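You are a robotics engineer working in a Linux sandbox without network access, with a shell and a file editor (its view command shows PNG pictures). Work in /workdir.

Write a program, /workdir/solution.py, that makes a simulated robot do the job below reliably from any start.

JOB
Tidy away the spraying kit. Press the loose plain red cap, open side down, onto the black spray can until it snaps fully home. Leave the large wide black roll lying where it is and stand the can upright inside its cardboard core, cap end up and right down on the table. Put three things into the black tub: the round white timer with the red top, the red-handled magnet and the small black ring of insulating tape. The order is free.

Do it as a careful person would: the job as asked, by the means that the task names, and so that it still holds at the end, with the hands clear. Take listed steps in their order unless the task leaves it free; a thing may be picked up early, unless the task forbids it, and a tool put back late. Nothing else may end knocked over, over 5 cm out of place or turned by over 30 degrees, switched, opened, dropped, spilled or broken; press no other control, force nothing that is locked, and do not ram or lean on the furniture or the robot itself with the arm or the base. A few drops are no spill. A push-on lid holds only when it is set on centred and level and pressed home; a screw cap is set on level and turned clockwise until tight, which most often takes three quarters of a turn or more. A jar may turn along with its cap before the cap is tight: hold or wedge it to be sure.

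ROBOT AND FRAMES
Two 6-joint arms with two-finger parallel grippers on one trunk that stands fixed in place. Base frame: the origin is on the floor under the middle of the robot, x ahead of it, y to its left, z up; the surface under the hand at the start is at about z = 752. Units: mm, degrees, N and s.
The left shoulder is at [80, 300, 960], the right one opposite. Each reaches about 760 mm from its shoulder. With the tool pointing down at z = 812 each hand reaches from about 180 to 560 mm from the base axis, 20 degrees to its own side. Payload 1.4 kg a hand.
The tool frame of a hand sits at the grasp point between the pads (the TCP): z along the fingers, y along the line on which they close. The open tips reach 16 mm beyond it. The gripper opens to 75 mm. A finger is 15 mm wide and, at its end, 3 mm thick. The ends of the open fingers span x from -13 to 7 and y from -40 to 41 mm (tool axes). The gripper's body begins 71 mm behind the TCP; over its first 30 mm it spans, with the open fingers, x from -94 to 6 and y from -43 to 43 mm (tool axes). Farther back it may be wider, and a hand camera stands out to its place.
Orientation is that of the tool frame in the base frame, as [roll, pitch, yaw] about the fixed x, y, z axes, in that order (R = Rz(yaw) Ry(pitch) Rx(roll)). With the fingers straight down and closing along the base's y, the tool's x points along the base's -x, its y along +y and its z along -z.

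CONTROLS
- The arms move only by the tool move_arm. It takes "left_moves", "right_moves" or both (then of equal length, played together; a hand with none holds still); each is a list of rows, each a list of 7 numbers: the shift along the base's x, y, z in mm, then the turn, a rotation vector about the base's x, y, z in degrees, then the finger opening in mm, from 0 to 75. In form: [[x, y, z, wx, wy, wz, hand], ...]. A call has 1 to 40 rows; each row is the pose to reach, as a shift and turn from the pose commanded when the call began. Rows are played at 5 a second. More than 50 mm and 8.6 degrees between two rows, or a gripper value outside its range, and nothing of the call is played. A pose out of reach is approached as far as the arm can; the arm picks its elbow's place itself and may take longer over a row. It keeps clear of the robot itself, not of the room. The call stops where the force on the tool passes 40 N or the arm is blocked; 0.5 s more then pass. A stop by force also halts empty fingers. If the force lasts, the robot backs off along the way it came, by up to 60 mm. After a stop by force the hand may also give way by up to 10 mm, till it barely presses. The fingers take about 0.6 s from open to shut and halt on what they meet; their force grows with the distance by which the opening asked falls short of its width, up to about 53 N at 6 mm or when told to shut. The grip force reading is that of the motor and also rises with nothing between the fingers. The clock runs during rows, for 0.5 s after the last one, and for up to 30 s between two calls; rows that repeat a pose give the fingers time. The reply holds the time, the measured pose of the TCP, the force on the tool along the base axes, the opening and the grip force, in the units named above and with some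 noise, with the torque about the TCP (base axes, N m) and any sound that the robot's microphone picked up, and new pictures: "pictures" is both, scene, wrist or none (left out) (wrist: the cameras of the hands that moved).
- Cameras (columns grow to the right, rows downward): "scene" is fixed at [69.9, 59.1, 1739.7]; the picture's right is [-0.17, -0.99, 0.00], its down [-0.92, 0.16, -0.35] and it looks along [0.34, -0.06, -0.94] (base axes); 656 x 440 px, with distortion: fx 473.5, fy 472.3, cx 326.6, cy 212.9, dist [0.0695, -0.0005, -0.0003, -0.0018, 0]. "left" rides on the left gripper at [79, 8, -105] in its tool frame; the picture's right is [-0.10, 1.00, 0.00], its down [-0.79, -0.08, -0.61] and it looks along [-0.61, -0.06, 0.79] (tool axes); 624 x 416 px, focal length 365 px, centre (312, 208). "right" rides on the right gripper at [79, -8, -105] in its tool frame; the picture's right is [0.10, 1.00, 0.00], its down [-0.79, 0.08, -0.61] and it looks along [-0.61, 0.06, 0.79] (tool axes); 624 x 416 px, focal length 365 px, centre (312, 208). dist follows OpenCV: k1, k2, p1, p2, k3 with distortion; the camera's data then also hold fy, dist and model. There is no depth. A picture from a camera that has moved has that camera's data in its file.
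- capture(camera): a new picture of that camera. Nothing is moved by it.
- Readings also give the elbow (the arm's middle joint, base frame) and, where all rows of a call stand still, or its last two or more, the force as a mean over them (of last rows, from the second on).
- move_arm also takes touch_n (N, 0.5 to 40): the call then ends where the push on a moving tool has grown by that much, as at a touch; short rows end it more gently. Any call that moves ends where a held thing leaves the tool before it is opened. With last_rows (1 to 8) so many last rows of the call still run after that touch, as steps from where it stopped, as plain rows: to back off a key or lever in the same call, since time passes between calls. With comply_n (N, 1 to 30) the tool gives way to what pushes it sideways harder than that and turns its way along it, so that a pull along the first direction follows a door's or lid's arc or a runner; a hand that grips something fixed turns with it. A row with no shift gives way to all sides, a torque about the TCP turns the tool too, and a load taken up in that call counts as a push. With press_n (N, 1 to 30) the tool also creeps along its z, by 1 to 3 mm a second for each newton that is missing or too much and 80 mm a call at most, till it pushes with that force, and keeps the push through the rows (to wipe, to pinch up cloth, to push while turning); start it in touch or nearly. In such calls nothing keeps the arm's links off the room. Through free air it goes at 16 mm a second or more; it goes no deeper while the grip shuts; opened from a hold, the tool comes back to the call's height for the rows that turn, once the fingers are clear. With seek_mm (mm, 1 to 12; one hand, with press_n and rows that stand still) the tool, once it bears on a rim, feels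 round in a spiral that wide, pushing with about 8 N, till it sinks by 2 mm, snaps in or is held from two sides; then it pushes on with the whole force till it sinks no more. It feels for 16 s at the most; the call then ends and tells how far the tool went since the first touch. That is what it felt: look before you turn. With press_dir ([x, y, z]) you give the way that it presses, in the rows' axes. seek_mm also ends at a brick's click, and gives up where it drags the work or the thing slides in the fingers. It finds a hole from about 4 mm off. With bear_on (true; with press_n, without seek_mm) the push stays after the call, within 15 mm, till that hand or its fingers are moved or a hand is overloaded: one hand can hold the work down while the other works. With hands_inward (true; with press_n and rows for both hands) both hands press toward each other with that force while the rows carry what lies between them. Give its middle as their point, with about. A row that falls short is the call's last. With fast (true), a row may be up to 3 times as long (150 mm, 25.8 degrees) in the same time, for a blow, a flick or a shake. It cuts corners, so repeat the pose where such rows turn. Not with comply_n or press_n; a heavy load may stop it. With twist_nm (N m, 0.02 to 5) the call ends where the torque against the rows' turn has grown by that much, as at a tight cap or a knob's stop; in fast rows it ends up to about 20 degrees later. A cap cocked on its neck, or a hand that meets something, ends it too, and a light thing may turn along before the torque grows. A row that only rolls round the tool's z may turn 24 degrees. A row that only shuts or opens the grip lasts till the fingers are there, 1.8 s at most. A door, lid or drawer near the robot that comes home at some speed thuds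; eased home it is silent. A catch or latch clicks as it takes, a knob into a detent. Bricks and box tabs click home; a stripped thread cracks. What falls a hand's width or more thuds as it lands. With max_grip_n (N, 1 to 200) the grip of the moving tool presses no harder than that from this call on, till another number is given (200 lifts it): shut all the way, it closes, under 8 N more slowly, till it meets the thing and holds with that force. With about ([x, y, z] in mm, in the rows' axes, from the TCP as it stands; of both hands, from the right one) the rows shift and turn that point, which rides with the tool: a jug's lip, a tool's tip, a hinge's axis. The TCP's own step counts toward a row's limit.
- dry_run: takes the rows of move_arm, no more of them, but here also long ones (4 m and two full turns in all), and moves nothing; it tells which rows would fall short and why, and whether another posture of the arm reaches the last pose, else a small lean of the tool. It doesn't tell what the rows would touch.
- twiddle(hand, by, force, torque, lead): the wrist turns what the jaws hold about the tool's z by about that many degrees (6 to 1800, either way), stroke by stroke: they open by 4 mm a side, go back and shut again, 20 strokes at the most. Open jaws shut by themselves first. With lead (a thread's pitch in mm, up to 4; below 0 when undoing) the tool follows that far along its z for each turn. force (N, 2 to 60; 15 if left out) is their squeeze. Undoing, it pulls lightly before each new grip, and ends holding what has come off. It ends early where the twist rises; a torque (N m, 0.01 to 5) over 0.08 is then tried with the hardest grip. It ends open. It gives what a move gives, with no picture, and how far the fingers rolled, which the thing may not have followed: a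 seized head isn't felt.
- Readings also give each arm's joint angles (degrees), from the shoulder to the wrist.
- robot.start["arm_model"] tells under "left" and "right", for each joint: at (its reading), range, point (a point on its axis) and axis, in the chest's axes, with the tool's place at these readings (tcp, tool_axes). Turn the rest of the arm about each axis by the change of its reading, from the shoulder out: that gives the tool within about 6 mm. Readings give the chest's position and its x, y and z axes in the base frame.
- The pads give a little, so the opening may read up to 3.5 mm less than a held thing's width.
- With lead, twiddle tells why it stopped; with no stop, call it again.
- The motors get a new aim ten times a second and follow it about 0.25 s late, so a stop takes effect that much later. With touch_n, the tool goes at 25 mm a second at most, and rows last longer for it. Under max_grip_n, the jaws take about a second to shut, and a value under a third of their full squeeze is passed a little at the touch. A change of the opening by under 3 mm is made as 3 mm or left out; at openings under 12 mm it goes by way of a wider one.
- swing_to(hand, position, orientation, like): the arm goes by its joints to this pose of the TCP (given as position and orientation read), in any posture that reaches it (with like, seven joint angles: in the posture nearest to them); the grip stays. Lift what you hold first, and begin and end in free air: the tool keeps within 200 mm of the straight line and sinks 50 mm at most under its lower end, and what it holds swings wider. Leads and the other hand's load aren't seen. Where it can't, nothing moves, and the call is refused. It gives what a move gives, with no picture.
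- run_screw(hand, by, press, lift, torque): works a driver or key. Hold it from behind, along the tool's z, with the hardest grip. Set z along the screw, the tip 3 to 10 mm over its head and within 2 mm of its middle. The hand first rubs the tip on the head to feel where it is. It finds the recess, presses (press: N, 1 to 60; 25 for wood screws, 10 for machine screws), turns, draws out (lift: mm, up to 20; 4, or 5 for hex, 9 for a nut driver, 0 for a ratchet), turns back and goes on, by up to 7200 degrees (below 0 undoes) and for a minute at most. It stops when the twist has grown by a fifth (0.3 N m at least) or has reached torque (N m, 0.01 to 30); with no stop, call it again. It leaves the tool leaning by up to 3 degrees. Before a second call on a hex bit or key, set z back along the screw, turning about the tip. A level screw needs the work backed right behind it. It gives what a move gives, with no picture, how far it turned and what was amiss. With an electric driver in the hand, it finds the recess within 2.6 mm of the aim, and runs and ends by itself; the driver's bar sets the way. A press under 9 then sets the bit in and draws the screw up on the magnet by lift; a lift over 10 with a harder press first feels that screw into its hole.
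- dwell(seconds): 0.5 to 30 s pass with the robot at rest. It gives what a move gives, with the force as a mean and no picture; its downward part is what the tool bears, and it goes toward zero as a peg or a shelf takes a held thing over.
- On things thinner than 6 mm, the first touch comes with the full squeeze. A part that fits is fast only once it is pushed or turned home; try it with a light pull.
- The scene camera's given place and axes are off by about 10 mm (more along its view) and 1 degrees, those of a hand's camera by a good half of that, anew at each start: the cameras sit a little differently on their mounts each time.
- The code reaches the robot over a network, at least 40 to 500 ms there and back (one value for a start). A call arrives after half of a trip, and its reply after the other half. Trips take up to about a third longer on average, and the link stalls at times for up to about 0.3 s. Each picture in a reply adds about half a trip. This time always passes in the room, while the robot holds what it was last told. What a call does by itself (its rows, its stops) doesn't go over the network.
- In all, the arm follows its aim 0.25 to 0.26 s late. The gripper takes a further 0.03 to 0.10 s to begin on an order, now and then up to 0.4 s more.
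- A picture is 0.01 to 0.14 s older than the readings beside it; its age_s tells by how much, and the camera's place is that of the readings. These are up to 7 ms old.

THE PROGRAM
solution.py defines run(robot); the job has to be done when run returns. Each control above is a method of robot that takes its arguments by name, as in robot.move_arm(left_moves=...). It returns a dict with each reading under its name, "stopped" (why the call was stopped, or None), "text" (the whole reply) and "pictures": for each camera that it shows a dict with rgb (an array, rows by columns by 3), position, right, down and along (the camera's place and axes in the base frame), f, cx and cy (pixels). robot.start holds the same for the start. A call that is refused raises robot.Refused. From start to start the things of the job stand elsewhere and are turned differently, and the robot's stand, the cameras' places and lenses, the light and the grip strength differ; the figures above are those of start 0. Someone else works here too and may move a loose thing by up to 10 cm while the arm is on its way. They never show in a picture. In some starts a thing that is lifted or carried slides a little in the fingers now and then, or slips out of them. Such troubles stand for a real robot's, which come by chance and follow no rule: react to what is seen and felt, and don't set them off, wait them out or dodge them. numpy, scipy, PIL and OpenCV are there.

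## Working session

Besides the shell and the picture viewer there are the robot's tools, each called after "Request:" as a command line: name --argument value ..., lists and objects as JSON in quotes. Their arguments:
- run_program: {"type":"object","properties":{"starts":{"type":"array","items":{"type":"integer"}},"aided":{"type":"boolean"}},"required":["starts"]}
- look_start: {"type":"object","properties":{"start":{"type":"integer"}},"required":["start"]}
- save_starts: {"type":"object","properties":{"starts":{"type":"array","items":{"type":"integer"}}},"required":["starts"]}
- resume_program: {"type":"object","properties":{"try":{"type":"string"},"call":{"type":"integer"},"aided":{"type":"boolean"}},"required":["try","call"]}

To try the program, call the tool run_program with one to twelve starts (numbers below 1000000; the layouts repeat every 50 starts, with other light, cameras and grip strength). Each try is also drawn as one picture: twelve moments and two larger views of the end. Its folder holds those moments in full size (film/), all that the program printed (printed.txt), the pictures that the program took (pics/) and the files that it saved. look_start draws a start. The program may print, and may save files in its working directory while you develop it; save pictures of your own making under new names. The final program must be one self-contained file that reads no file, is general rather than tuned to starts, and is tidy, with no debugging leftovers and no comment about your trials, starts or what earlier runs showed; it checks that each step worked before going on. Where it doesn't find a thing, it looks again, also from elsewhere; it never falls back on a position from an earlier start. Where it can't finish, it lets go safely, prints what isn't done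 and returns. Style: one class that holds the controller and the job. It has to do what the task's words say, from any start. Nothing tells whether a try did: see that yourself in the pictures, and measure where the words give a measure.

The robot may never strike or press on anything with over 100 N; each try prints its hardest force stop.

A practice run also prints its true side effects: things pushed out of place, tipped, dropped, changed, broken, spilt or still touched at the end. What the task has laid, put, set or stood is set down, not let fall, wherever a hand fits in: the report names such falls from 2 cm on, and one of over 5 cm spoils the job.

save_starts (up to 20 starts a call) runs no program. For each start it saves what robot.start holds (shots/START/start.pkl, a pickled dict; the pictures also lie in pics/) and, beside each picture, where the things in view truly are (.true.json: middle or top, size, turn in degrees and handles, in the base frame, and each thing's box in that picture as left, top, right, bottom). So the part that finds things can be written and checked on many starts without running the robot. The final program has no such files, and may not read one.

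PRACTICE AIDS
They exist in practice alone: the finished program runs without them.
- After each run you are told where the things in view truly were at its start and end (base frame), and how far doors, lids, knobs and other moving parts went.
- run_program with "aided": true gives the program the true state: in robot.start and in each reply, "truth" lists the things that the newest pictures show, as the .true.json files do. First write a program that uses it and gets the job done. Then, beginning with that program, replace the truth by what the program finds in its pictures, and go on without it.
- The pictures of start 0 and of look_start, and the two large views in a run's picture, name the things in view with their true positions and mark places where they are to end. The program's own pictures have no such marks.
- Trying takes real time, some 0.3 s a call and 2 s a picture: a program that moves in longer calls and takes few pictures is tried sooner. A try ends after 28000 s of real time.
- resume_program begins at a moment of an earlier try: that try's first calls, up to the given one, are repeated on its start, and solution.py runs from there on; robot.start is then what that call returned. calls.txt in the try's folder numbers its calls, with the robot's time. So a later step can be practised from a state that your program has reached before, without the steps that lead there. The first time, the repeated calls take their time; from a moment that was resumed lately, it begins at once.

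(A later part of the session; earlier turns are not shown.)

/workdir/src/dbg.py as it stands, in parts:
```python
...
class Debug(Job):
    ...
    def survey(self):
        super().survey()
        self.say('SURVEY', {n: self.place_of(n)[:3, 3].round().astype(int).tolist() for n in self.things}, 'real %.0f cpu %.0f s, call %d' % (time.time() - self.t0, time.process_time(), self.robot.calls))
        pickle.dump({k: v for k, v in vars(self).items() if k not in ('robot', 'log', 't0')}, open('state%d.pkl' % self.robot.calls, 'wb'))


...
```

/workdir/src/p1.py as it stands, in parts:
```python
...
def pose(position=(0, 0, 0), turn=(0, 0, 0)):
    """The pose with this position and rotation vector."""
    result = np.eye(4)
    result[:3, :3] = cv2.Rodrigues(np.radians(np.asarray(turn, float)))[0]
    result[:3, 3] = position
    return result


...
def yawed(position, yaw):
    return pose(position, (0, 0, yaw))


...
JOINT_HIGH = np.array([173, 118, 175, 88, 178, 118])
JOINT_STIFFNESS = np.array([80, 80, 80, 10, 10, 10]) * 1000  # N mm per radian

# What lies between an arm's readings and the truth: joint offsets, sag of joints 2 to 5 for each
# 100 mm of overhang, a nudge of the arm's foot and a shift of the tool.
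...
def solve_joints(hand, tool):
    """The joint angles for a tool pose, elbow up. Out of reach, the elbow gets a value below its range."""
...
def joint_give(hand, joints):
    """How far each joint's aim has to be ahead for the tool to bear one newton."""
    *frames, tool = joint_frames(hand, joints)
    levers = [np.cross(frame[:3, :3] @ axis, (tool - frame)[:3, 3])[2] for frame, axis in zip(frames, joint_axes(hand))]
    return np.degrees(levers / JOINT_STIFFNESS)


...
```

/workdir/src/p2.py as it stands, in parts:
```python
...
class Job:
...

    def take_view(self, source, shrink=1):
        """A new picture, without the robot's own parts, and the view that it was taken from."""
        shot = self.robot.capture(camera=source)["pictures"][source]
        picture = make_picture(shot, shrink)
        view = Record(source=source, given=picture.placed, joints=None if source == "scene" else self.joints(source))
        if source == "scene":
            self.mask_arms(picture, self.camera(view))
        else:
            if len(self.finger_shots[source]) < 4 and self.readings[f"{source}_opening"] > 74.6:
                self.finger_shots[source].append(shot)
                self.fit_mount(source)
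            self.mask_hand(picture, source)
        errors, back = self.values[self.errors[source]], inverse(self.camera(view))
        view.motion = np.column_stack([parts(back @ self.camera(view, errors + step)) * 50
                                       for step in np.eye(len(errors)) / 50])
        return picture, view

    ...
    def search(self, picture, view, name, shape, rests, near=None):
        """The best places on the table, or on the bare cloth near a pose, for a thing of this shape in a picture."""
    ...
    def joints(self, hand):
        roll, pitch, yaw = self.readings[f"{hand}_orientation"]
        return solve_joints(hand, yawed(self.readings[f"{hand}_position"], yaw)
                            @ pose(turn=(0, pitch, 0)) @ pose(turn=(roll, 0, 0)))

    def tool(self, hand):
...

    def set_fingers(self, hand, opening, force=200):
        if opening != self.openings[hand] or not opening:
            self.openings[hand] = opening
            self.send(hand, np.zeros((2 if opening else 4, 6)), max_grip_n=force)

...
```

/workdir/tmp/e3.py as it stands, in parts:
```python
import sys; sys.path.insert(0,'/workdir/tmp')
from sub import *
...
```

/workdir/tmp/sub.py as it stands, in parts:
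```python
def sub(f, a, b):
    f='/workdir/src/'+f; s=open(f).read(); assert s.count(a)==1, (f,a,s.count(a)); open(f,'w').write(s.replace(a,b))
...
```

Request:
run_program --starts '[117,121,122,126,127,130,131,135,136,137,139,150]'

```text
start 117: the program ran to its end; ended at 478 s after 248 calls; force stops 0; side effects: none; picture: runs/024_start117/film.png
truly, at the start (base frame, mm): spray can middle [401.0, 4.0, 839.0], turned 68.0 degrees; work table middle [785.0, 450.0, 375.0], turned -90.0 degrees; insulating tape middle [406.0, 323.0, 759.0], turned -29.0 degrees; plastic tub middle [631.0, 74.0, 792.0], turned -179.0 degrees; pick-up magnet middle [490.0, -265.0, 785.0], turned -154.0 degrees; kitchen timer middle [659.0, 243.0, 767.0], turned 158.0 degrees; marker pen middle [375.0, -220.0, 759.0], turned -70.0 degrees; lid middle [470.0, 170.0, 776.0], turned -90.0 degrees; heaped strip middle [572.0, 455.0, 756.0], turned -54.0 degrees; heaped strip middle [578.0, 459.0, 758.0], turned -36.0 degrees; heaped strip middle [538.0, 501.0, 758.0], turned -58.0 degrees; heaped strip middle [628.0, 385.0, 756.0], turned -38.0 degrees; heaped strip middle [632.0, 374.0, 755.0], turned 1.0 degrees; dial middle [659.0, 243.0, 798.0], turned to 0.0 degrees (shut 0.0, open 355.0); heaped strip middle [578.0, 476.0, 760.0], turned -15.0 degrees; heaped strip middle [631.0, 392.0, 755.0], turned -48.0 degrees
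truly, at the end (base frame, mm): spray can middle [623.0, -75.0, 839.0], turned 48.0 degrees; work table middle [785.0, 450.0, 375.0], turned -90.0 degrees; insulating tape middle [582.0, 82.0, 763.0], turned -14.0 degrees; plastic tub middle [600.0, 82.0, 792.0], turned -178.0 degrees; pick-up magnet middle [644.0, 75.0, 789.0], turned -154.0 degrees; kitchen timer middle [583.0, 79.0, 790.0], turned 117.0 degrees; marker pen middle [375.0, -220.0, 759.0], turned -70.0 degrees
truly, parts that move: dial turns from 0 (shut) to 355 (open) degrees: 0 at the start, 0 to 0 on the way, 0 at the end; digital scale tare button slides from 0 (shut) to 2 (open) mm: -0 at the start, -0 to -0 on the way, -0 at the end
not done: []

start 121: the program ran to its end; ended at 496 s after 294 calls; force stops 0; side effects: none; picture: runs/024_start121/film.png
truly, at the start (base frame, mm): spray can middle [361.0, -66.0, 839.0], turned -69.0 degrees; work table middle [785.0, 400.0, 375.0], turned -90.0 degrees; insulating tape middle [369.0, 270.0, 759.0], turned -26.0 degrees; plastic tub middle [630.0, 41.0, 792.0], turned 79.0 degrees; pick-up magnet middle [486.0, -131.0, 785.0], turned -110.0 degrees; kitchen timer middle [578.0, 242.0, 767.0], turned -41.0 degrees; marker pen middle [375.0, -270.0, 759.0], turned -70.0 degrees; dial middle [578.0, 242.0, 798.0], turned to 0.0 degrees (shut 0.0, open 355.0); lid middle [470.0, 120.0, 776.0], turned -90.0 degrees; heaped strip middle [572.0, 405.0, 756.0], turned -54.0 degrees; heaped strip middle [538.0, 451.0, 758.0], turned -58.0 degrees; heaped strip middle [578.0, 409.0, 758.0], turned -36.0 degrees; heaped strip middle [565.0, 431.0, 756.0], turned -30.0 degrees; heaped strip middle [582.0, 415.0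, 756.0], turned 56.0 degrees; heaped strip middle [578.0, 426.0, 760.0], turned -15.0 degrees; heaped strip middle [575.0, 428.0, 752.0], turned -43.0 degrees
truly, at the end (base frame, mm): spray can middle [727.0, -162.0, 839.0], turned -95.0 degrees; work table middle [785.0, 400.0, 375.0], turned -90.0 degrees; insulating tape middle [628.0, 88.0, 763.0], turned -38.0 degrees; plastic tub middle [623.0, 55.0, 792.0], turned 80.0 degrees; pick-up magnet middle [624.0, 14.0, 789.0], turned -81.0 degrees; kitchen timer middle [630.0, 75.0, 790.0], turned -81.0 degrees; marker pen middle [375.0, -270.0, 759.0], turned -70.0 degrees; heaped strip middle [538.0, 451.0, 758.0], turned -58.0 degrees; coating rack middle [415.0, 662.0, 1156.0], turned 2.0 degrees; heaped strip middle [533.0, 499.0, 771.0], turned -74.0 degrees; heaped strip middle [541.0, 494.0, 773.0], turned -74.0 degrees; heaped strip middle [572.0, 405.0, 756.0], turned -54.0 degrees
truly, parts that move: dial turns from 0 (shut) to 355 (open) degrees: 0 at the start, 0 to 0.1 on the way, 0.1 at the end
the timer is no longer where it was; looking again
the can met something on its way down; looking again
not done: []

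start 122: the program ran to its end; ended at 525 s after 274 calls; force stops 0; side effects: none; picture: runs/024_start122/film.png
truly, at the start (base frame, mm): spray can middle [497.0, -157.0, 839.0], turned -68.0 degrees; work table middle [785.0, 350.0, 375.0], turned -90.0 degrees; insulating tape middle [493.0, 213.0, 759.0], turned 93.0 degrees; plastic tub middle [638.0, 30.0, 792.0], turned 178.0 degrees; pick-up magnet middle [442.0, -386.0, 785.0], turned -89.0 degrees; kitchen timer middle [691.0, 153.0, 767.0], turned -101.0 degrees; marker pen middle [375.0, -320.0, 759.0], turned -70.0 degrees; heaped strip middle [538.0, 401.0, 758.0], turned -58.0 degrees; heaped strip middle [572.0, 355.0, 756.0], turned -54.0 degrees; heaped strip middle [565.0, 381.0, 756.0], turned -30.0 degrees; heaped strip middle [578.0, 359.0, 758.0], turned -36.0 degrees; heaped strip middle [517.0, 447.0, 753.0], turned -85.0 degrees; heaped strip middle [533.0, 449.0, 771.0], turned -74.0 degrees; heaped strip middle [541.0, 444.0, 773.0], turned -74.0 degrees; heaped strip middle [573.0, 370.0, 751.0], turned -52.0 degrees; heaped strip middle [543.0, 441.0, 771.0], turned -73.0 degrees
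truly, at the end (base frame, mm): spray can middle [707.0, -113.0, 839.0], turned -69.0 degrees; work table middle [785.0, 350.0, 375.0], turned -90.0 degrees; insulating tape middle [649.0, 29.0, 763.0], turned 81.0 degrees; plastic tub middle [624.0, 30.0, 792.0], turned 177.0 degrees; pick-up magnet middle [586.0, 35.0, 789.0], turned -63.0 degrees; kitchen timer middle [654.0, 29.0, 790.0], turned -161.0 degrees; marker pen middle [375.0, -320.0, 759.0], turned -70.0 degrees; coating rack middle [415.0, 612.0, 1156.0], turned 2.0 degrees; heaped strip middle [538.0, 401.0, 758.0], turned -58.0 degrees; heaped strip middle [533.0, 449.0, 771.0], turned -74.0 degrees; heaped strip middle [541.0, 444.0, 773.0], turned -74.0 degrees; heaped strip middle [517.0, 462.0, 754.0], turned -87.0 degrees; heaped strip middle [515.0, 471.0, 756.0], turned -86.0 degrees; heaped strip middle [554.0, 425.0, 766.0], turned -13.0 degrees; heaped strip middle [565.0, 381.0, 756.0], turned -30.0 degrees; heaped strip middle [543.0, 447.0, 759.0], turned 82.0 degrees
truly, parts that move: dial turns from 0 (shut) to 355 (open) degrees: 0 at the start, 0 to 0.1 on the way, 0.1 at the end
the magnet is no longer where it was; looking again
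not done: []

start 126: the program ran to its end; ended at 413 s after 250 calls; force stops 0; side effects: none; picture: runs/024_start126/film.png
truly, at the start (base frame, mm): spray can middle [363.0, -142.0, 839.0], turned -174.0 degrees; work table middle [735.0, 350.0, 375.0], turned -90.0 degrees; insulating tape middle [330.0, 136.0, 759.0], turned -168.0 degrees; plastic tub middle [713.0, 52.0, 792.0], turned 30.0 degrees; pick-up magnet middle [470.0, -233.0, 785.0], turned 170.0 degrees; kitchen timer middle [560.0, 138.0, 767.0], turned 165.0 degrees; marker pen middle [325.0, -320.0, 759.0], turned -70.0 degrees; heaped strip middle [488.0, 401.0, 758.0], turned -58.0 degrees; heaped strip middle [522.0, 355.0, 756.0], turned -54.0 degrees; heaped strip middle [528.0, 359.0, 758.0], turned -36.0 degrees; heaped strip middle [515.0, 381.0, 756.0], turned -30.0 degrees; heaped strip middle [528.0, 376.0, 760.0], turned -15.0 degrees; heaped strip middle [523.0, 370.0, 751.0], turned -52.0 degrees; heaped strip middle [532.0, 365.0, 756.0], turned 56.0 degrees; heaped strip middle [498.0, 411.0, 753.0], turned -24.0 degrees; heaped strip middle [525.0, 378.0, 752.0], turned -43.0 degrees
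truly, at the end (base frame, mm): spray can middle [618.0, -223.0, 839.0], turned 166.0 degrees; work table middle [735.0, 350.0, 375.0], turned -90.0 degrees; insulating tape middle [723.0, 55.0, 763.0], turned 139.0 degrees; plastic tub middle [699.0, 42.0, 792.0], turned 28.0 degrees; pick-up magnet middle [661.0, 22.0, 789.0], turned -163.0 degrees; kitchen timer middle [725.0, 55.0, 790.0], turned 150.0 degrees; marker pen middle [325.0, -320.0, 759.0], turned -70.0 degrees; lid middle [618.0, -223.0, 923.0], turned -128.0 degrees; heaped strip middle [578.0, 285.0, 756.0], turned -38.0 degrees; heaped strip middle [582.0, 274.0, 755.0], turned 1.0 degrees
truly, parts that move: dial turns from 0 (shut) to 355 (open) degrees: 0 at the start, 0 to 0 on the way, 0 at the end; digital scale tare button slides from 0 (shut) to 2 (open) mm: -0 at the start, -0 to -0 on the way, -0 at the end
the magnet is no longer where it was; looking again
not done: []

start 127: the program ran to its end; ended at 396 s after 240 calls; force stops 0; side effects: none; picture: runs/024_start127/film.png
truly, at the start (base frame, mm): spray can middle [476.0, 39.0, 839.0], turned 118.0 degrees; work table middle [735.0, 450.0, 375.0], turned -90.0 degrees; insulating tape middle [482.0, 320.0, 759.0], turned -107.0 degrees; plastic tub middle [651.0, 96.0, 792.0], turned -57.0 degrees; pick-up magnet middle [485.0, -188.0, 785.0], turned -47.0 degrees; kitchen timer middle [685.0, 290.0, 767.0], turned 95.0 degrees; marker pen middle [325.0, -220.0, 759.0], turned -70.0 degrees; lid middle [420.0, 170.0, 776.0], turned -90.0 degrees; heaped strip middle [522.0, 455.0, 756.0], turned -54.0 degrees; heaped strip middle [582.0, 374.0, 755.0], turned 1.0 degrees; heaped strip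 middle [578.0, 385.0, 756.0], turned -38.0 degrees; heaped strip middle [528.0, 459.0, 758.0], turned -36.0 degrees; heaped strip middle [581.0, 392.0, 755.0], turned -48.0 degrees; heaped strip middle [585.0, 382.0, 751.0], turned -60.0 degrees; heaped strip middle [532.0, 465.0, 756.0], turned 56.0 degrees; heaped strip middle [590.0, 384.0, 753.0], turned -38.0 degrees
truly, at the end (base frame, mm): spray can middle [632.0, -113.0, 839.0], turned 98.0 degrees; work table middle [735.0, 450.0, 375.0], turned -90.0 degrees; insulating tape middle [633.0, 110.0, 763.0], turned -126.0 degrees; plastic tub middle [646.0, 106.0, 792.0], turned -55.0 degrees; pick-up magnet middle [679.0, 77.0, 789.0], turned -5.0 degrees; kitchen timer middle [639.0, 119.0, 790.0], turned 107.0 degrees; marker pen middle [325.0, -220.0, 759.0], turned -70.0 degrees; heaped strip middle [488.0, 501.0, 758.0], turned -58.0 degrees; heaped strip middle [522.0, 455.0, 756.0], turned -54.0 degrees; heaped strip middle [528.0, 459.0, 758.0], turned -36.0 degrees; heaped strip middle [515.0, 481.0, 756.0], turned -30.0 degrees; heaped strip middle [528.0, 476.0, 760.0], turned -15.0 degrees; heaped strip middle [523.0, 470.0, 751.0], turned -52.0 degrees; heaped strip middle [532.0, 465.0, 756.0], turned 56.0 degrees; heaped strip middle [491.0, 544.0, 773.0], turned -74.0 degrees; heaped strip middle [483.0, 549.0, 771.0], turned -74.0 degrees
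truly, parts that move: dial turns from 0 (shut) to 355 (open) degrees: 0 at the start, 0 to 0 on the way, 0 at the end; digital scale tare button slides from 0 (shut) to 2 (open) mm: -0 at the start, -0 to -0 on the way, -0 at the end
not done: []

start 130: the program ran to its end; ended at 425 s after 266 calls; force stops 0; side effects: none; picture: runs/024_start130/film.png
truly, at the start (base frame, mm): spray can middle [435.0, -74.0, 839.0], turned -118.0 degrees; work table middle [785.0, 400.0, 375.0], turned -90.0 degrees; insulating tape middle [496.0, 245.0, 759.0], turned -66.0 degrees; plastic tub middle [722.0, 1.0, 792.0], turned 101.0 degrees; pick-up magnet middle [483.0, -191.0, 785.0], turned 72.0 degrees; kitchen timer middle [657.0, 240.0, 767.0], turned 174.0 degrees; marker pen middle [375.0, -270.0, 759.0], turned -70.0 degrees; lid middle [470.0, 120.0, 776.0], turned -90.0 degrees; heaped strip middle [572.0, 405.0, 756.0], turned -54.0 degrees; heaped strip middle [538.0, 451.0, 758.0], turned -58.0 degrees; heaped strip middle [578.0, 409.0, 758.0], turned -36.0 degrees; heaped strip middle [565.0, 431.0, 756.0], turned -30.0 degrees; heaped strip middle [582.0, 415.0, 756.0], turned 56.0 degrees; heaped strip middle [578.0, 426.0, 760.0], turned -15.0 degrees; heaped strip middle [575.0, 428.0, 752.0], turned -43.0 degrees; heaped strip middle [576.0, 440.0, 754.0], turned -37.0 degrees
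truly, at the end (base frame, mm): spray can middle [715.0, -167.0, 839.0], turned -137.0 degrees; work table middle [785.0, 400.0, 375.0], turned -90.0 degrees; insulating tape middle [711.0, 34.0, 763.0], turned -55.0 degrees; plastic tub middle [712.0, 12.0, 792.0], turned 101.0 degrees; pick-up magnet middle [730.0, -27.0, 789.0], turned 71.0 degrees; kitchen timer middle [714.0, 38.0, 790.0], turned 158.0 degrees; marker pen middle [375.0, -270.0, 759.0], turned -70.0 degrees; heaped strip middle [538.0, 451.0, 758.0], turned -58.0 degrees; coating rack middle [415.0, 662.0, 1156.0], turned 2.0 degrees; heaped strip middle [533.0, 499.0, 771.0], turned -74.0 degrees; heaped strip middle [541.0, 494.0, 773.0], turned -74.0 degrees; heaped strip middle [543.0, 491.0, 771.0], turned -73.0 degrees; heaped strip middle [572.0, 405.0, 756.0], turned -54.0 degrees; heaped strip middle [565.0, 431.0, 756.0], turned -30.0 degrees; heaped strip middle [517.0, 512.0, 754.0], turned -87.0 degrees; heaped strip middle [554.0, 475.0, 766.0], turned -13.0 degrees
truly, parts that move: dial turns from 0 (shut) to 355 (open) degrees: 0 at the start, 0 to 0 on the way, 0 at the end; digital scale tare button slides from 0 (shut) to 2 (open) mm: -0 at the start, -0 to -0 on the way, -0 at the end
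not done: []

start 131: the program ran to its end; ended at 574 s after 326 calls; force stops 0; side effects: none; picture: runs/024_start131/film.png
truly, at the start (base frame, mm): spray can middle [437.0, -10.0, 839.0], turned -162.0 degrees; work table middle [785.0, 400.0, 375.0], turned -90.0 degrees; insulating tape middle [418.0, 228.0, 759.0], turned -66.0 degrees; plastic tub middle [627.0, -22.0, 792.0], turned 2.0 degrees; pick-up magnet middle [524.0, -205.0, 785.0], turned -137.0 degrees; kitchen timer middle [645.0, 168.0, 767.0], turned -71.0 degrees; marker pen middle [375.0, -270.0, 759.0], turned -70.0 degrees; lid middle [470.0, 120.0, 776.0], turned -90.0 degrees; heaped strip middle [572.0, 405.0, 756.0], turned -54.0 degrees; heaped strip middle [578.0, 409.0, 758.0], turned -36.0 degrees; heaped strip middle [582.0, 415.0, 756.0], turned 56.0 degrees; heaped strip middle [578.0, 426.0, 760.0], turned -15.0 degrees; heaped strip middle [575.0, 428.0, 752.0], turned -43.0 degrees; heaped strip middle [554.0, 475.0, 766.0], turned -13.0 degrees; heaped strip middle [517.0, 497.0, 753.0], turned -85.0 degrees; heaped strip middle [585.0, 440.0, 758.0], turned -49.0 degrees
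truly, at the end (base frame, mm): spray can middle [657.0, -164.0, 839.0], turned 169.0 degrees; work table middle [785.0, 400.0, 375.0], turned -90.0 degrees; insulating tape middle [633.0, -24.0, 763.0], turned -76.0 degrees; plastic tub middle [614.0, -25.0, 792.0], turned 3.0 degrees; pick-up magnet middle [574.0, -25.0, 789.0], turned -133.0 degrees; kitchen timer middle [643.0, -31.0, 790.0], turned -101.0 degrees; marker pen middle [375.0, -270.0, 759.0], turned -70.0 degrees; heaped strip middle [538.0, 451.0, 758.0], turned -58.0 degrees; coating rack middle [415.0, 662.0, 1156.0], turned 2.0 degrees; heaped strip middle [533.0, 499.0, 771.0], turned -74.0 degrees; lid middle [657.0, -164.0, 923.0], turned -134.0 degrees; heaped strip middle [541.0, 494.0, 773.0], turned -74.0 degrees
truly, parts that move: dial turns from 0 (shut) to 355 (open) degrees: 0 at the start, 0 to 0.1 on the way, 0.1 at the end; digital scale tare button slides from 0 (shut) to 2 (open) mm: -0 at the start, -0 to -0 on the way, -0 at the end
the can met something on its way down; looking again
not done: []

start 135: the program ran to its end; ended at 463 s after 272 calls; force stops 0; side effects: none; picture: runs/024_start135/film.png
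truly, at the start (base frame, mm): spray can middle [453.0, -28.0, 839.0], turned -105.0 degrees; work table middle [735.0, 350.0, 375.0], turned -90.0 degrees; insulating tape middle [317.0, 185.0, 759.0], turned -178.0 degrees; plastic tub middle [729.0, -8.0, 792.0], turned 170.0 degrees; pick-up magnet middle [433.0, -323.0, 785.0], turned 109.0 degrees; kitchen timer middle [644.0, 170.0, 767.0], turned 152.0 degrees; marker pen middle [325.0, -320.0, 759.0], turned -70.0 degrees; duct tape middle [503.0, -206.0, 774.0], turned -90.0 degrees; heaped strip middle [488.0, 401.0, 758.0], turned -58.0 degrees; heaped strip middle [522.0, 355.0, 756.0], turned -54.0 degrees; heaped strip middle [528.0, 359.0, 758.0], turned -36.0 degrees; heaped strip middle [515.0, 381.0, 756.0], turned -30.0 degrees; heaped strip middle [528.0, 376.0, 760.0], turned -15.0 degrees; heaped strip middle [523.0, 370.0, 751.0], turned -52.0 degrees; heaped strip middle [532.0, 365.0, 756.0], turned 56.0 degrees; heaped strip middle [498.0, 411.0, 753.0], turned -24.0 degrees
truly, at the end (base frame, mm): spray can middle [504.0, -206.0, 839.0], turned -128.0 degrees; work table middle [735.0, 350.0, 375.0], turned -90.0 degrees; insulating tape middle [752.0, -11.0, 763.0], turned -119.0 degrees; plastic tub middle [725.0, -2.0, 792.0], turned 171.0 degrees; pick-up magnet middle [684.0, -5.0, 789.0], turned 156.0 degrees; kitchen timer middle [754.0, -8.0, 790.0], turned 129.0 degrees; lid middle [504.0, -206.0, 923.0], turned -135.0 degrees; marker pen middle [325.0, -320.0, 759.0], turned -70.0 degrees; coating rack middle [365.0, 612.0, 1156.0], turned 2.0 degrees; duct tape middle [503.0, -206.0, 774.0], turned -90.0 degrees; heaped strip middle [488.0, 401.0, 758.0], turned -58.0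 degrees; heaped strip middle [483.0, 449.0, 771.0], turned -74.0 degrees; heaped strip middle [491.0, 444.0, 773.0], turned -74.0 degrees; heaped strip middle [489.0, 447.0, 768.0], turned -77.0 degrees; heaped strip middle [504.0, 425.0, 766.0], turned -13.0 degrees; heaped strip middle [465.0, 471.0, 756.0], turned -86.0 degrees
truly, parts that move: dial turns from 0 (shut) to 355 (open) degrees: 0 at the start, 0 to 0 on the way, 0 at the end; digital scale tare button slides from 0 (shut) to 2 (open) mm: -0 at the start, -0 to -0 on the way, -0 at the end
not done: []

start 136: the program ran to its end; ended at 451 s after 294 calls; force stops 0; side effects: none; picture: runs/024_start136/film.png
truly, at the start (base frame, mm): spray can middle [336.0, -95.0, 839.0], turned -89.0 degrees; work table middle [735.0, 300.0, 375.0], turned -90.0 degrees; insulating tape middle [339.0, 110.0, 759.0], turned -82.0 degrees; plastic tub middle [736.0, -54.0, 792.0], turned -91.0 degrees; pick-up magnet middle [492.0, -243.0, 785.0], turned 19.0 degrees; kitchen timer middle [707.0, 106.0, 767.0], turned 137.0 degrees; marker pen middle [325.0, -370.0, 759.0], turned -70.0 degrees; heaped strip middle [488.0, 351.0, 758.0], turned -58.0 degrees; heaped strip middle [491.0, 394.0, 773.0], turned -74.0 degrees; heaped strip middle [483.0, 399.0, 771.0], turned -74.0 degrees; heaped strip middle [493.0, 391.0, 771.0], turned -73.0 degrees; heaped strip middle [498.0, 361.0, 753.0], turned -24.0 degrees; heaped strip middle [489.0, 397.0, 768.0], turned -77.0 degrees; heaped strip middle [504.0, 375.0, 766.0], turned -13.0 degrees; heaped strip middle [515.0, 331.0, 756.0], turned -30.0 degrees; heaped strip middle [467.0, 397.0, 753.0], turned -85.0 degrees
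truly, at the end (base frame, mm): spray can middle [678.0, -237.0, 839.0], turned -119.0 degrees; work table middle [735.0, 300.0, 375.0], turned -90.0 degrees; insulating tape middle [731.0, -80.0, 763.0], turned -142.0 degrees; plastic tub middle [723.0, -56.0, 792.0], turned -91.0 degrees; pick-up magnet middle [724.0, -15.0, 789.0], turned 37.0 degrees; kitchen timer middle [729.0, -74.0, 790.0], turned 162.0 degrees; marker pen middle [325.0, -370.0, 759.0], turned -70.0 degrees; coating rack middle [365.0, 562.0, 1156.0], turned 2.0 degrees; heaped strip middle [522.0, 305.0, 756.0], turned -54.0 degrees; lid middle [678.0, -237.0, 923.0], turned -101.0 degrees
truly, parts that move: dial turns from 0 (shut) to 355 (open) degrees: 0 at the start, 0 to 0.1 on the way, 0.1 at the end; digital scale tare button slides from 0 (shut) to 2 (open) mm: -0 at the start, -0 to -0 on the way, -0 at the end
the timer has slipped from the fingers; looking again
not done: []

start 137: the program ran to its end; ended at 415 s after 250 calls; force stops 0; side effects: none; picture: runs/024_start137/film.png
truly, at the start (base frame, mm): spray can middle [317.0, 115.0, 839.0], turned -171.0 degrees; work table middle [735.0, 500.0, 375.0], turned -90.0 degrees; insulating tape middle [339.0, 305.0, 759.0], turned -94.0 degrees; plastic tub middle [748.0, 160.0, 792.0], turned 81.0 degrees; pick-up magnet middle [503.0, -235.0, 785.0], turned -109.0 degrees; kitchen timer middle [552.0, 341.0, 767.0], turned -66.0 degrees; lid middle [420.0, 220.0, 776.0], turned -90.0 degrees; dial middle [552.0, 341.0, 798.0], turned to 0.0 degrees (shut 0.0, open 355.0); marker pen middle [325.0, -170.0, 759.0], turned -70.0 degrees; heaped strip middle [581.0, 442.0, 755.0],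 turned -48.0 degrees; heaped strip middle [522.0, 505.0, 756.0], turned -54.0 degrees; heaped strip middle [528.0, 509.0, 758.0], turned -36.0 degrees; heaped strip middle [582.0, 468.0, 751.0], turned -21.0 degrees; heaped strip middle [532.0, 515.0, 756.0], turned 56.0 degrees; reject tub middle [650.0, -235.0, 775.0], turned -94.0 degrees; heaped strip middle [523.0, 520.0, 751.0], turned -52.0 degrees
truly, at the end (base frame, mm): spray can middle [532.0, -32.0, 839.0], turned 160.0 degrees; work table middle [735.0, 500.0, 375.0], turned -90.0 degrees; insulating tape middle [750.0, 183.0, 763.0], turned -104.0 degrees; plastic tub middle [745.0, 162.0, 792.0], turned 81.0 degrees; pick-up magnet middle [753.0, 119.0, 789.0], turned -77.0 degrees; kitchen timer middle [754.0, 183.0, 790.0], turned -80.0 degrees; marker pen middle [325.0, -170.0, 759.0], turned -70.0 degrees; lid middle [532.0, -32.0, 923.0], turned -142.0 degrees
truly, parts that move: dial turns from 0 (shut) to 355 (open) degrees: 0 at the start, 0 to 0 on the way, 0 at the end; digital scale tare button slides from 0 (shut) to 2 (open) mm: -0 at the start, -0 to -0 on the way, -0 at the end
the magnet is no longer where it was; looking again
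not done: []

start 139: the program ran to its end; ended at 488 s after 258 calls; force stops 0; side effects: none; picture: runs/024_start139/film.png
truly, at the start (base frame, mm): spray can middle [388.0, -53.0, 839.0], turned -132.0 degrees; work table middle [785.0, 350.0, 375.0], turned -90.0 degrees; insulating tape middle [387.0, 155.0, 759.0], turned -19.0 degrees; plastic tub middle [699.0, 22.0, 792.0], turned -66.0 degrees; pick-up magnet middle [524.0, -182.0, 785.0], turned -117.0 degrees; kitchen timer middle [493.0, 196.0, 767.0], turned 18.0 degrees; marker pen middle [375.0, -320.0, 759.0], turned -70.0 degrees; dial middle [493.0, 196.0, 798.0], turned to 0.0 degrees (shut 0.0, open 355.0); heaped strip middle [538.0, 401.0, 758.0], turned -58.0 degrees; heaped strip middle [572.0, 355.0, 756.0], turned -54.0 degrees; heaped strip middle [565.0, 381.0, 756.0], turned -30.0 degrees; heaped strip middle [578.0, 359.0, 758.0], turned -36.0 degrees; heaped strip middle [548.0, 411.0, 753.0], turned -24.0 degrees; heaped strip middle [517.0, 447.0, 753.0], turned -85.0 degrees; heaped strip middle [573.0, 370.0, 751.0], turned -52.0 degrees; heaped strip middle [533.0, 449.0, 771.0], turned -74.0 degrees
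truly, at the end (base frame, mm): spray can middle [657.0, -206.0, 839.0], turned -159.0 degrees; work table middle [785.0, 350.0, 375.0], turned -90.0 degrees; insulating tape middle [676.0, 67.0, 763.0], turned -10.0 degrees; plastic tub middle [688.0, 37.0, 792.0], turned -66.0 degrees; pick-up magnet middle [714.0, 3.0, 789.0], turned -115.0 degrees; kitchen timer middle [680.0, 67.0, 790.0], turned 48.0 degrees; marker pen middle [375.0, -320.0, 759.0], turned -70.0 degrees; coating rack middle [415.0, 612.0, 1156.0], turned 2.0 degrees; heaped strip middle [538.0, 401.0, 758.0], turned -58.0 degrees; heaped strip middle [533.0, 449.0, 771.0], turned -74.0 degrees; heaped strip middle [541.0, 444.0, 773.0], turned -74.0 degrees; heaped strip middle [543.0, 441.0, 771.0], turned -73.0 degrees; heaped strip middle [539.0, 447.0, 768.0], turned -77.0 degrees; heaped strip middle [554.0, 425.0, 766.0], turned -13.0 degrees; heaped strip middle [548.0, 411.0, 753.0], turned -24.0 degrees; heaped strip middle [550.0, 435.0, 764.0], turned -45.0 degrees
truly, parts that move: dial turns from 0 (shut) to 355 (open) degrees: 0 at the start, 0 to 0 on the way, 0 at the end
the magnet has slipped from the fingers; looking again
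not done: []

start 150: the program ran to its end; ended at 324 s after 189 calls; force stops 0; side effects: none; picture: runs/024_start150/film.png
truly, at the start (base frame, mm): spray can middle [292.0, -91.0, 839.0], turned 32.0 degrees; work table middle [685.0, 350.0, 375.0], turned -90.0 degrees; insulating tape middle [258.0, 174.0, 759.0], turned -113.0 degrees; plastic tub middle [557.0, -21.0, 792.0], turned 8.0 degrees; pick-up magnet middle [432.0, -310.0, 785.0], turned 126.0 degrees; kitchen timer middle [657.0, 138.0, 767.0], turned 176.0 degrees; heaped strip middle [472.0, 355.0, 756.0], turned -54.0 degrees; heaped strip middle [478.0, 359.0, 758.0], turned -36.0 degrees; heaped strip middle [438.0, 401.0, 758.0], turned -58.0 degrees; heaped strip middle [478.0, 376.0, 760.0], turned -15.0 degrees; heaped strip middle [465.0, 381.0, 756.0], turned -30.0 degrees; heaped strip middle [482.0, 365.0, 756.0], turned 56.0 degrees; heaped strip middle [473.0, 370.0, 751.0], turned -52.0 degrees; heaped strip middle [475.0, 378.0, 752.0], turned -43.0 degrees; marker pen middle [275.0, -320.0, 759.0], turned -70.0 degrees; heaped strip middle [476.0, 390.0, 754.0], turned -37.0 degrees
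truly, at the end (base frame, mm): spray can middle [567.0, -211.0, 839.0], turned 1.0 degrees; work table middle [685.0, 350.0, 375.0], turned -90.0 degrees; insulating tape middle [530.0, -22.0, 763.0], turned 124.0 degrees; plastic tub middle [556.0, -17.0, 792.0], turned 7.0 degrees; pick-up magnet middle [589.0, -6.0, 789.0], turned 168.0 degrees; kitchen timer middle [540.0, -26.0, 790.0], turned 157.0 degrees; marker pen middle [275.0, -320.0, 759.0], turned -70.0 degrees; lid middle [567.0, -211.0, 923.0], turned -135.0 degrees; heaped strip middle [438.0, 401.0, 758.0], turned -58.0 degrees; coating rack middle [315.0, 612.0, 1156.0], turned 2.0 degrees; heaped strip middle [441.0, 444.0, 773.0], turned -74.0 degrees; heaped strip middle [433.0, 449.0, 771.0], turned -74.0 degrees; heaped strip middle [454.0, 425.0, 766.0], turned -13.0 degrees; heaped strip middle [472.0, 355.0, 756.0], turned -54.0 degrees; heaped strip middle [465.0, 381.0, 756.0], turned -30.0 degrees; heaped strip middle [478.0, 359.0, 758.0], turned -36.0 degrees
truly, parts that move: dial turns from 0 (shut) to 355 (open) degrees: 0 at the start, 0 to 0.1 on the way, 0 at the end; digital scale tare button slides from 0 (shut) to 2 (open) mm: -0 at the start, -0 to -0 on the way, -0 at the end
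not done: []
```

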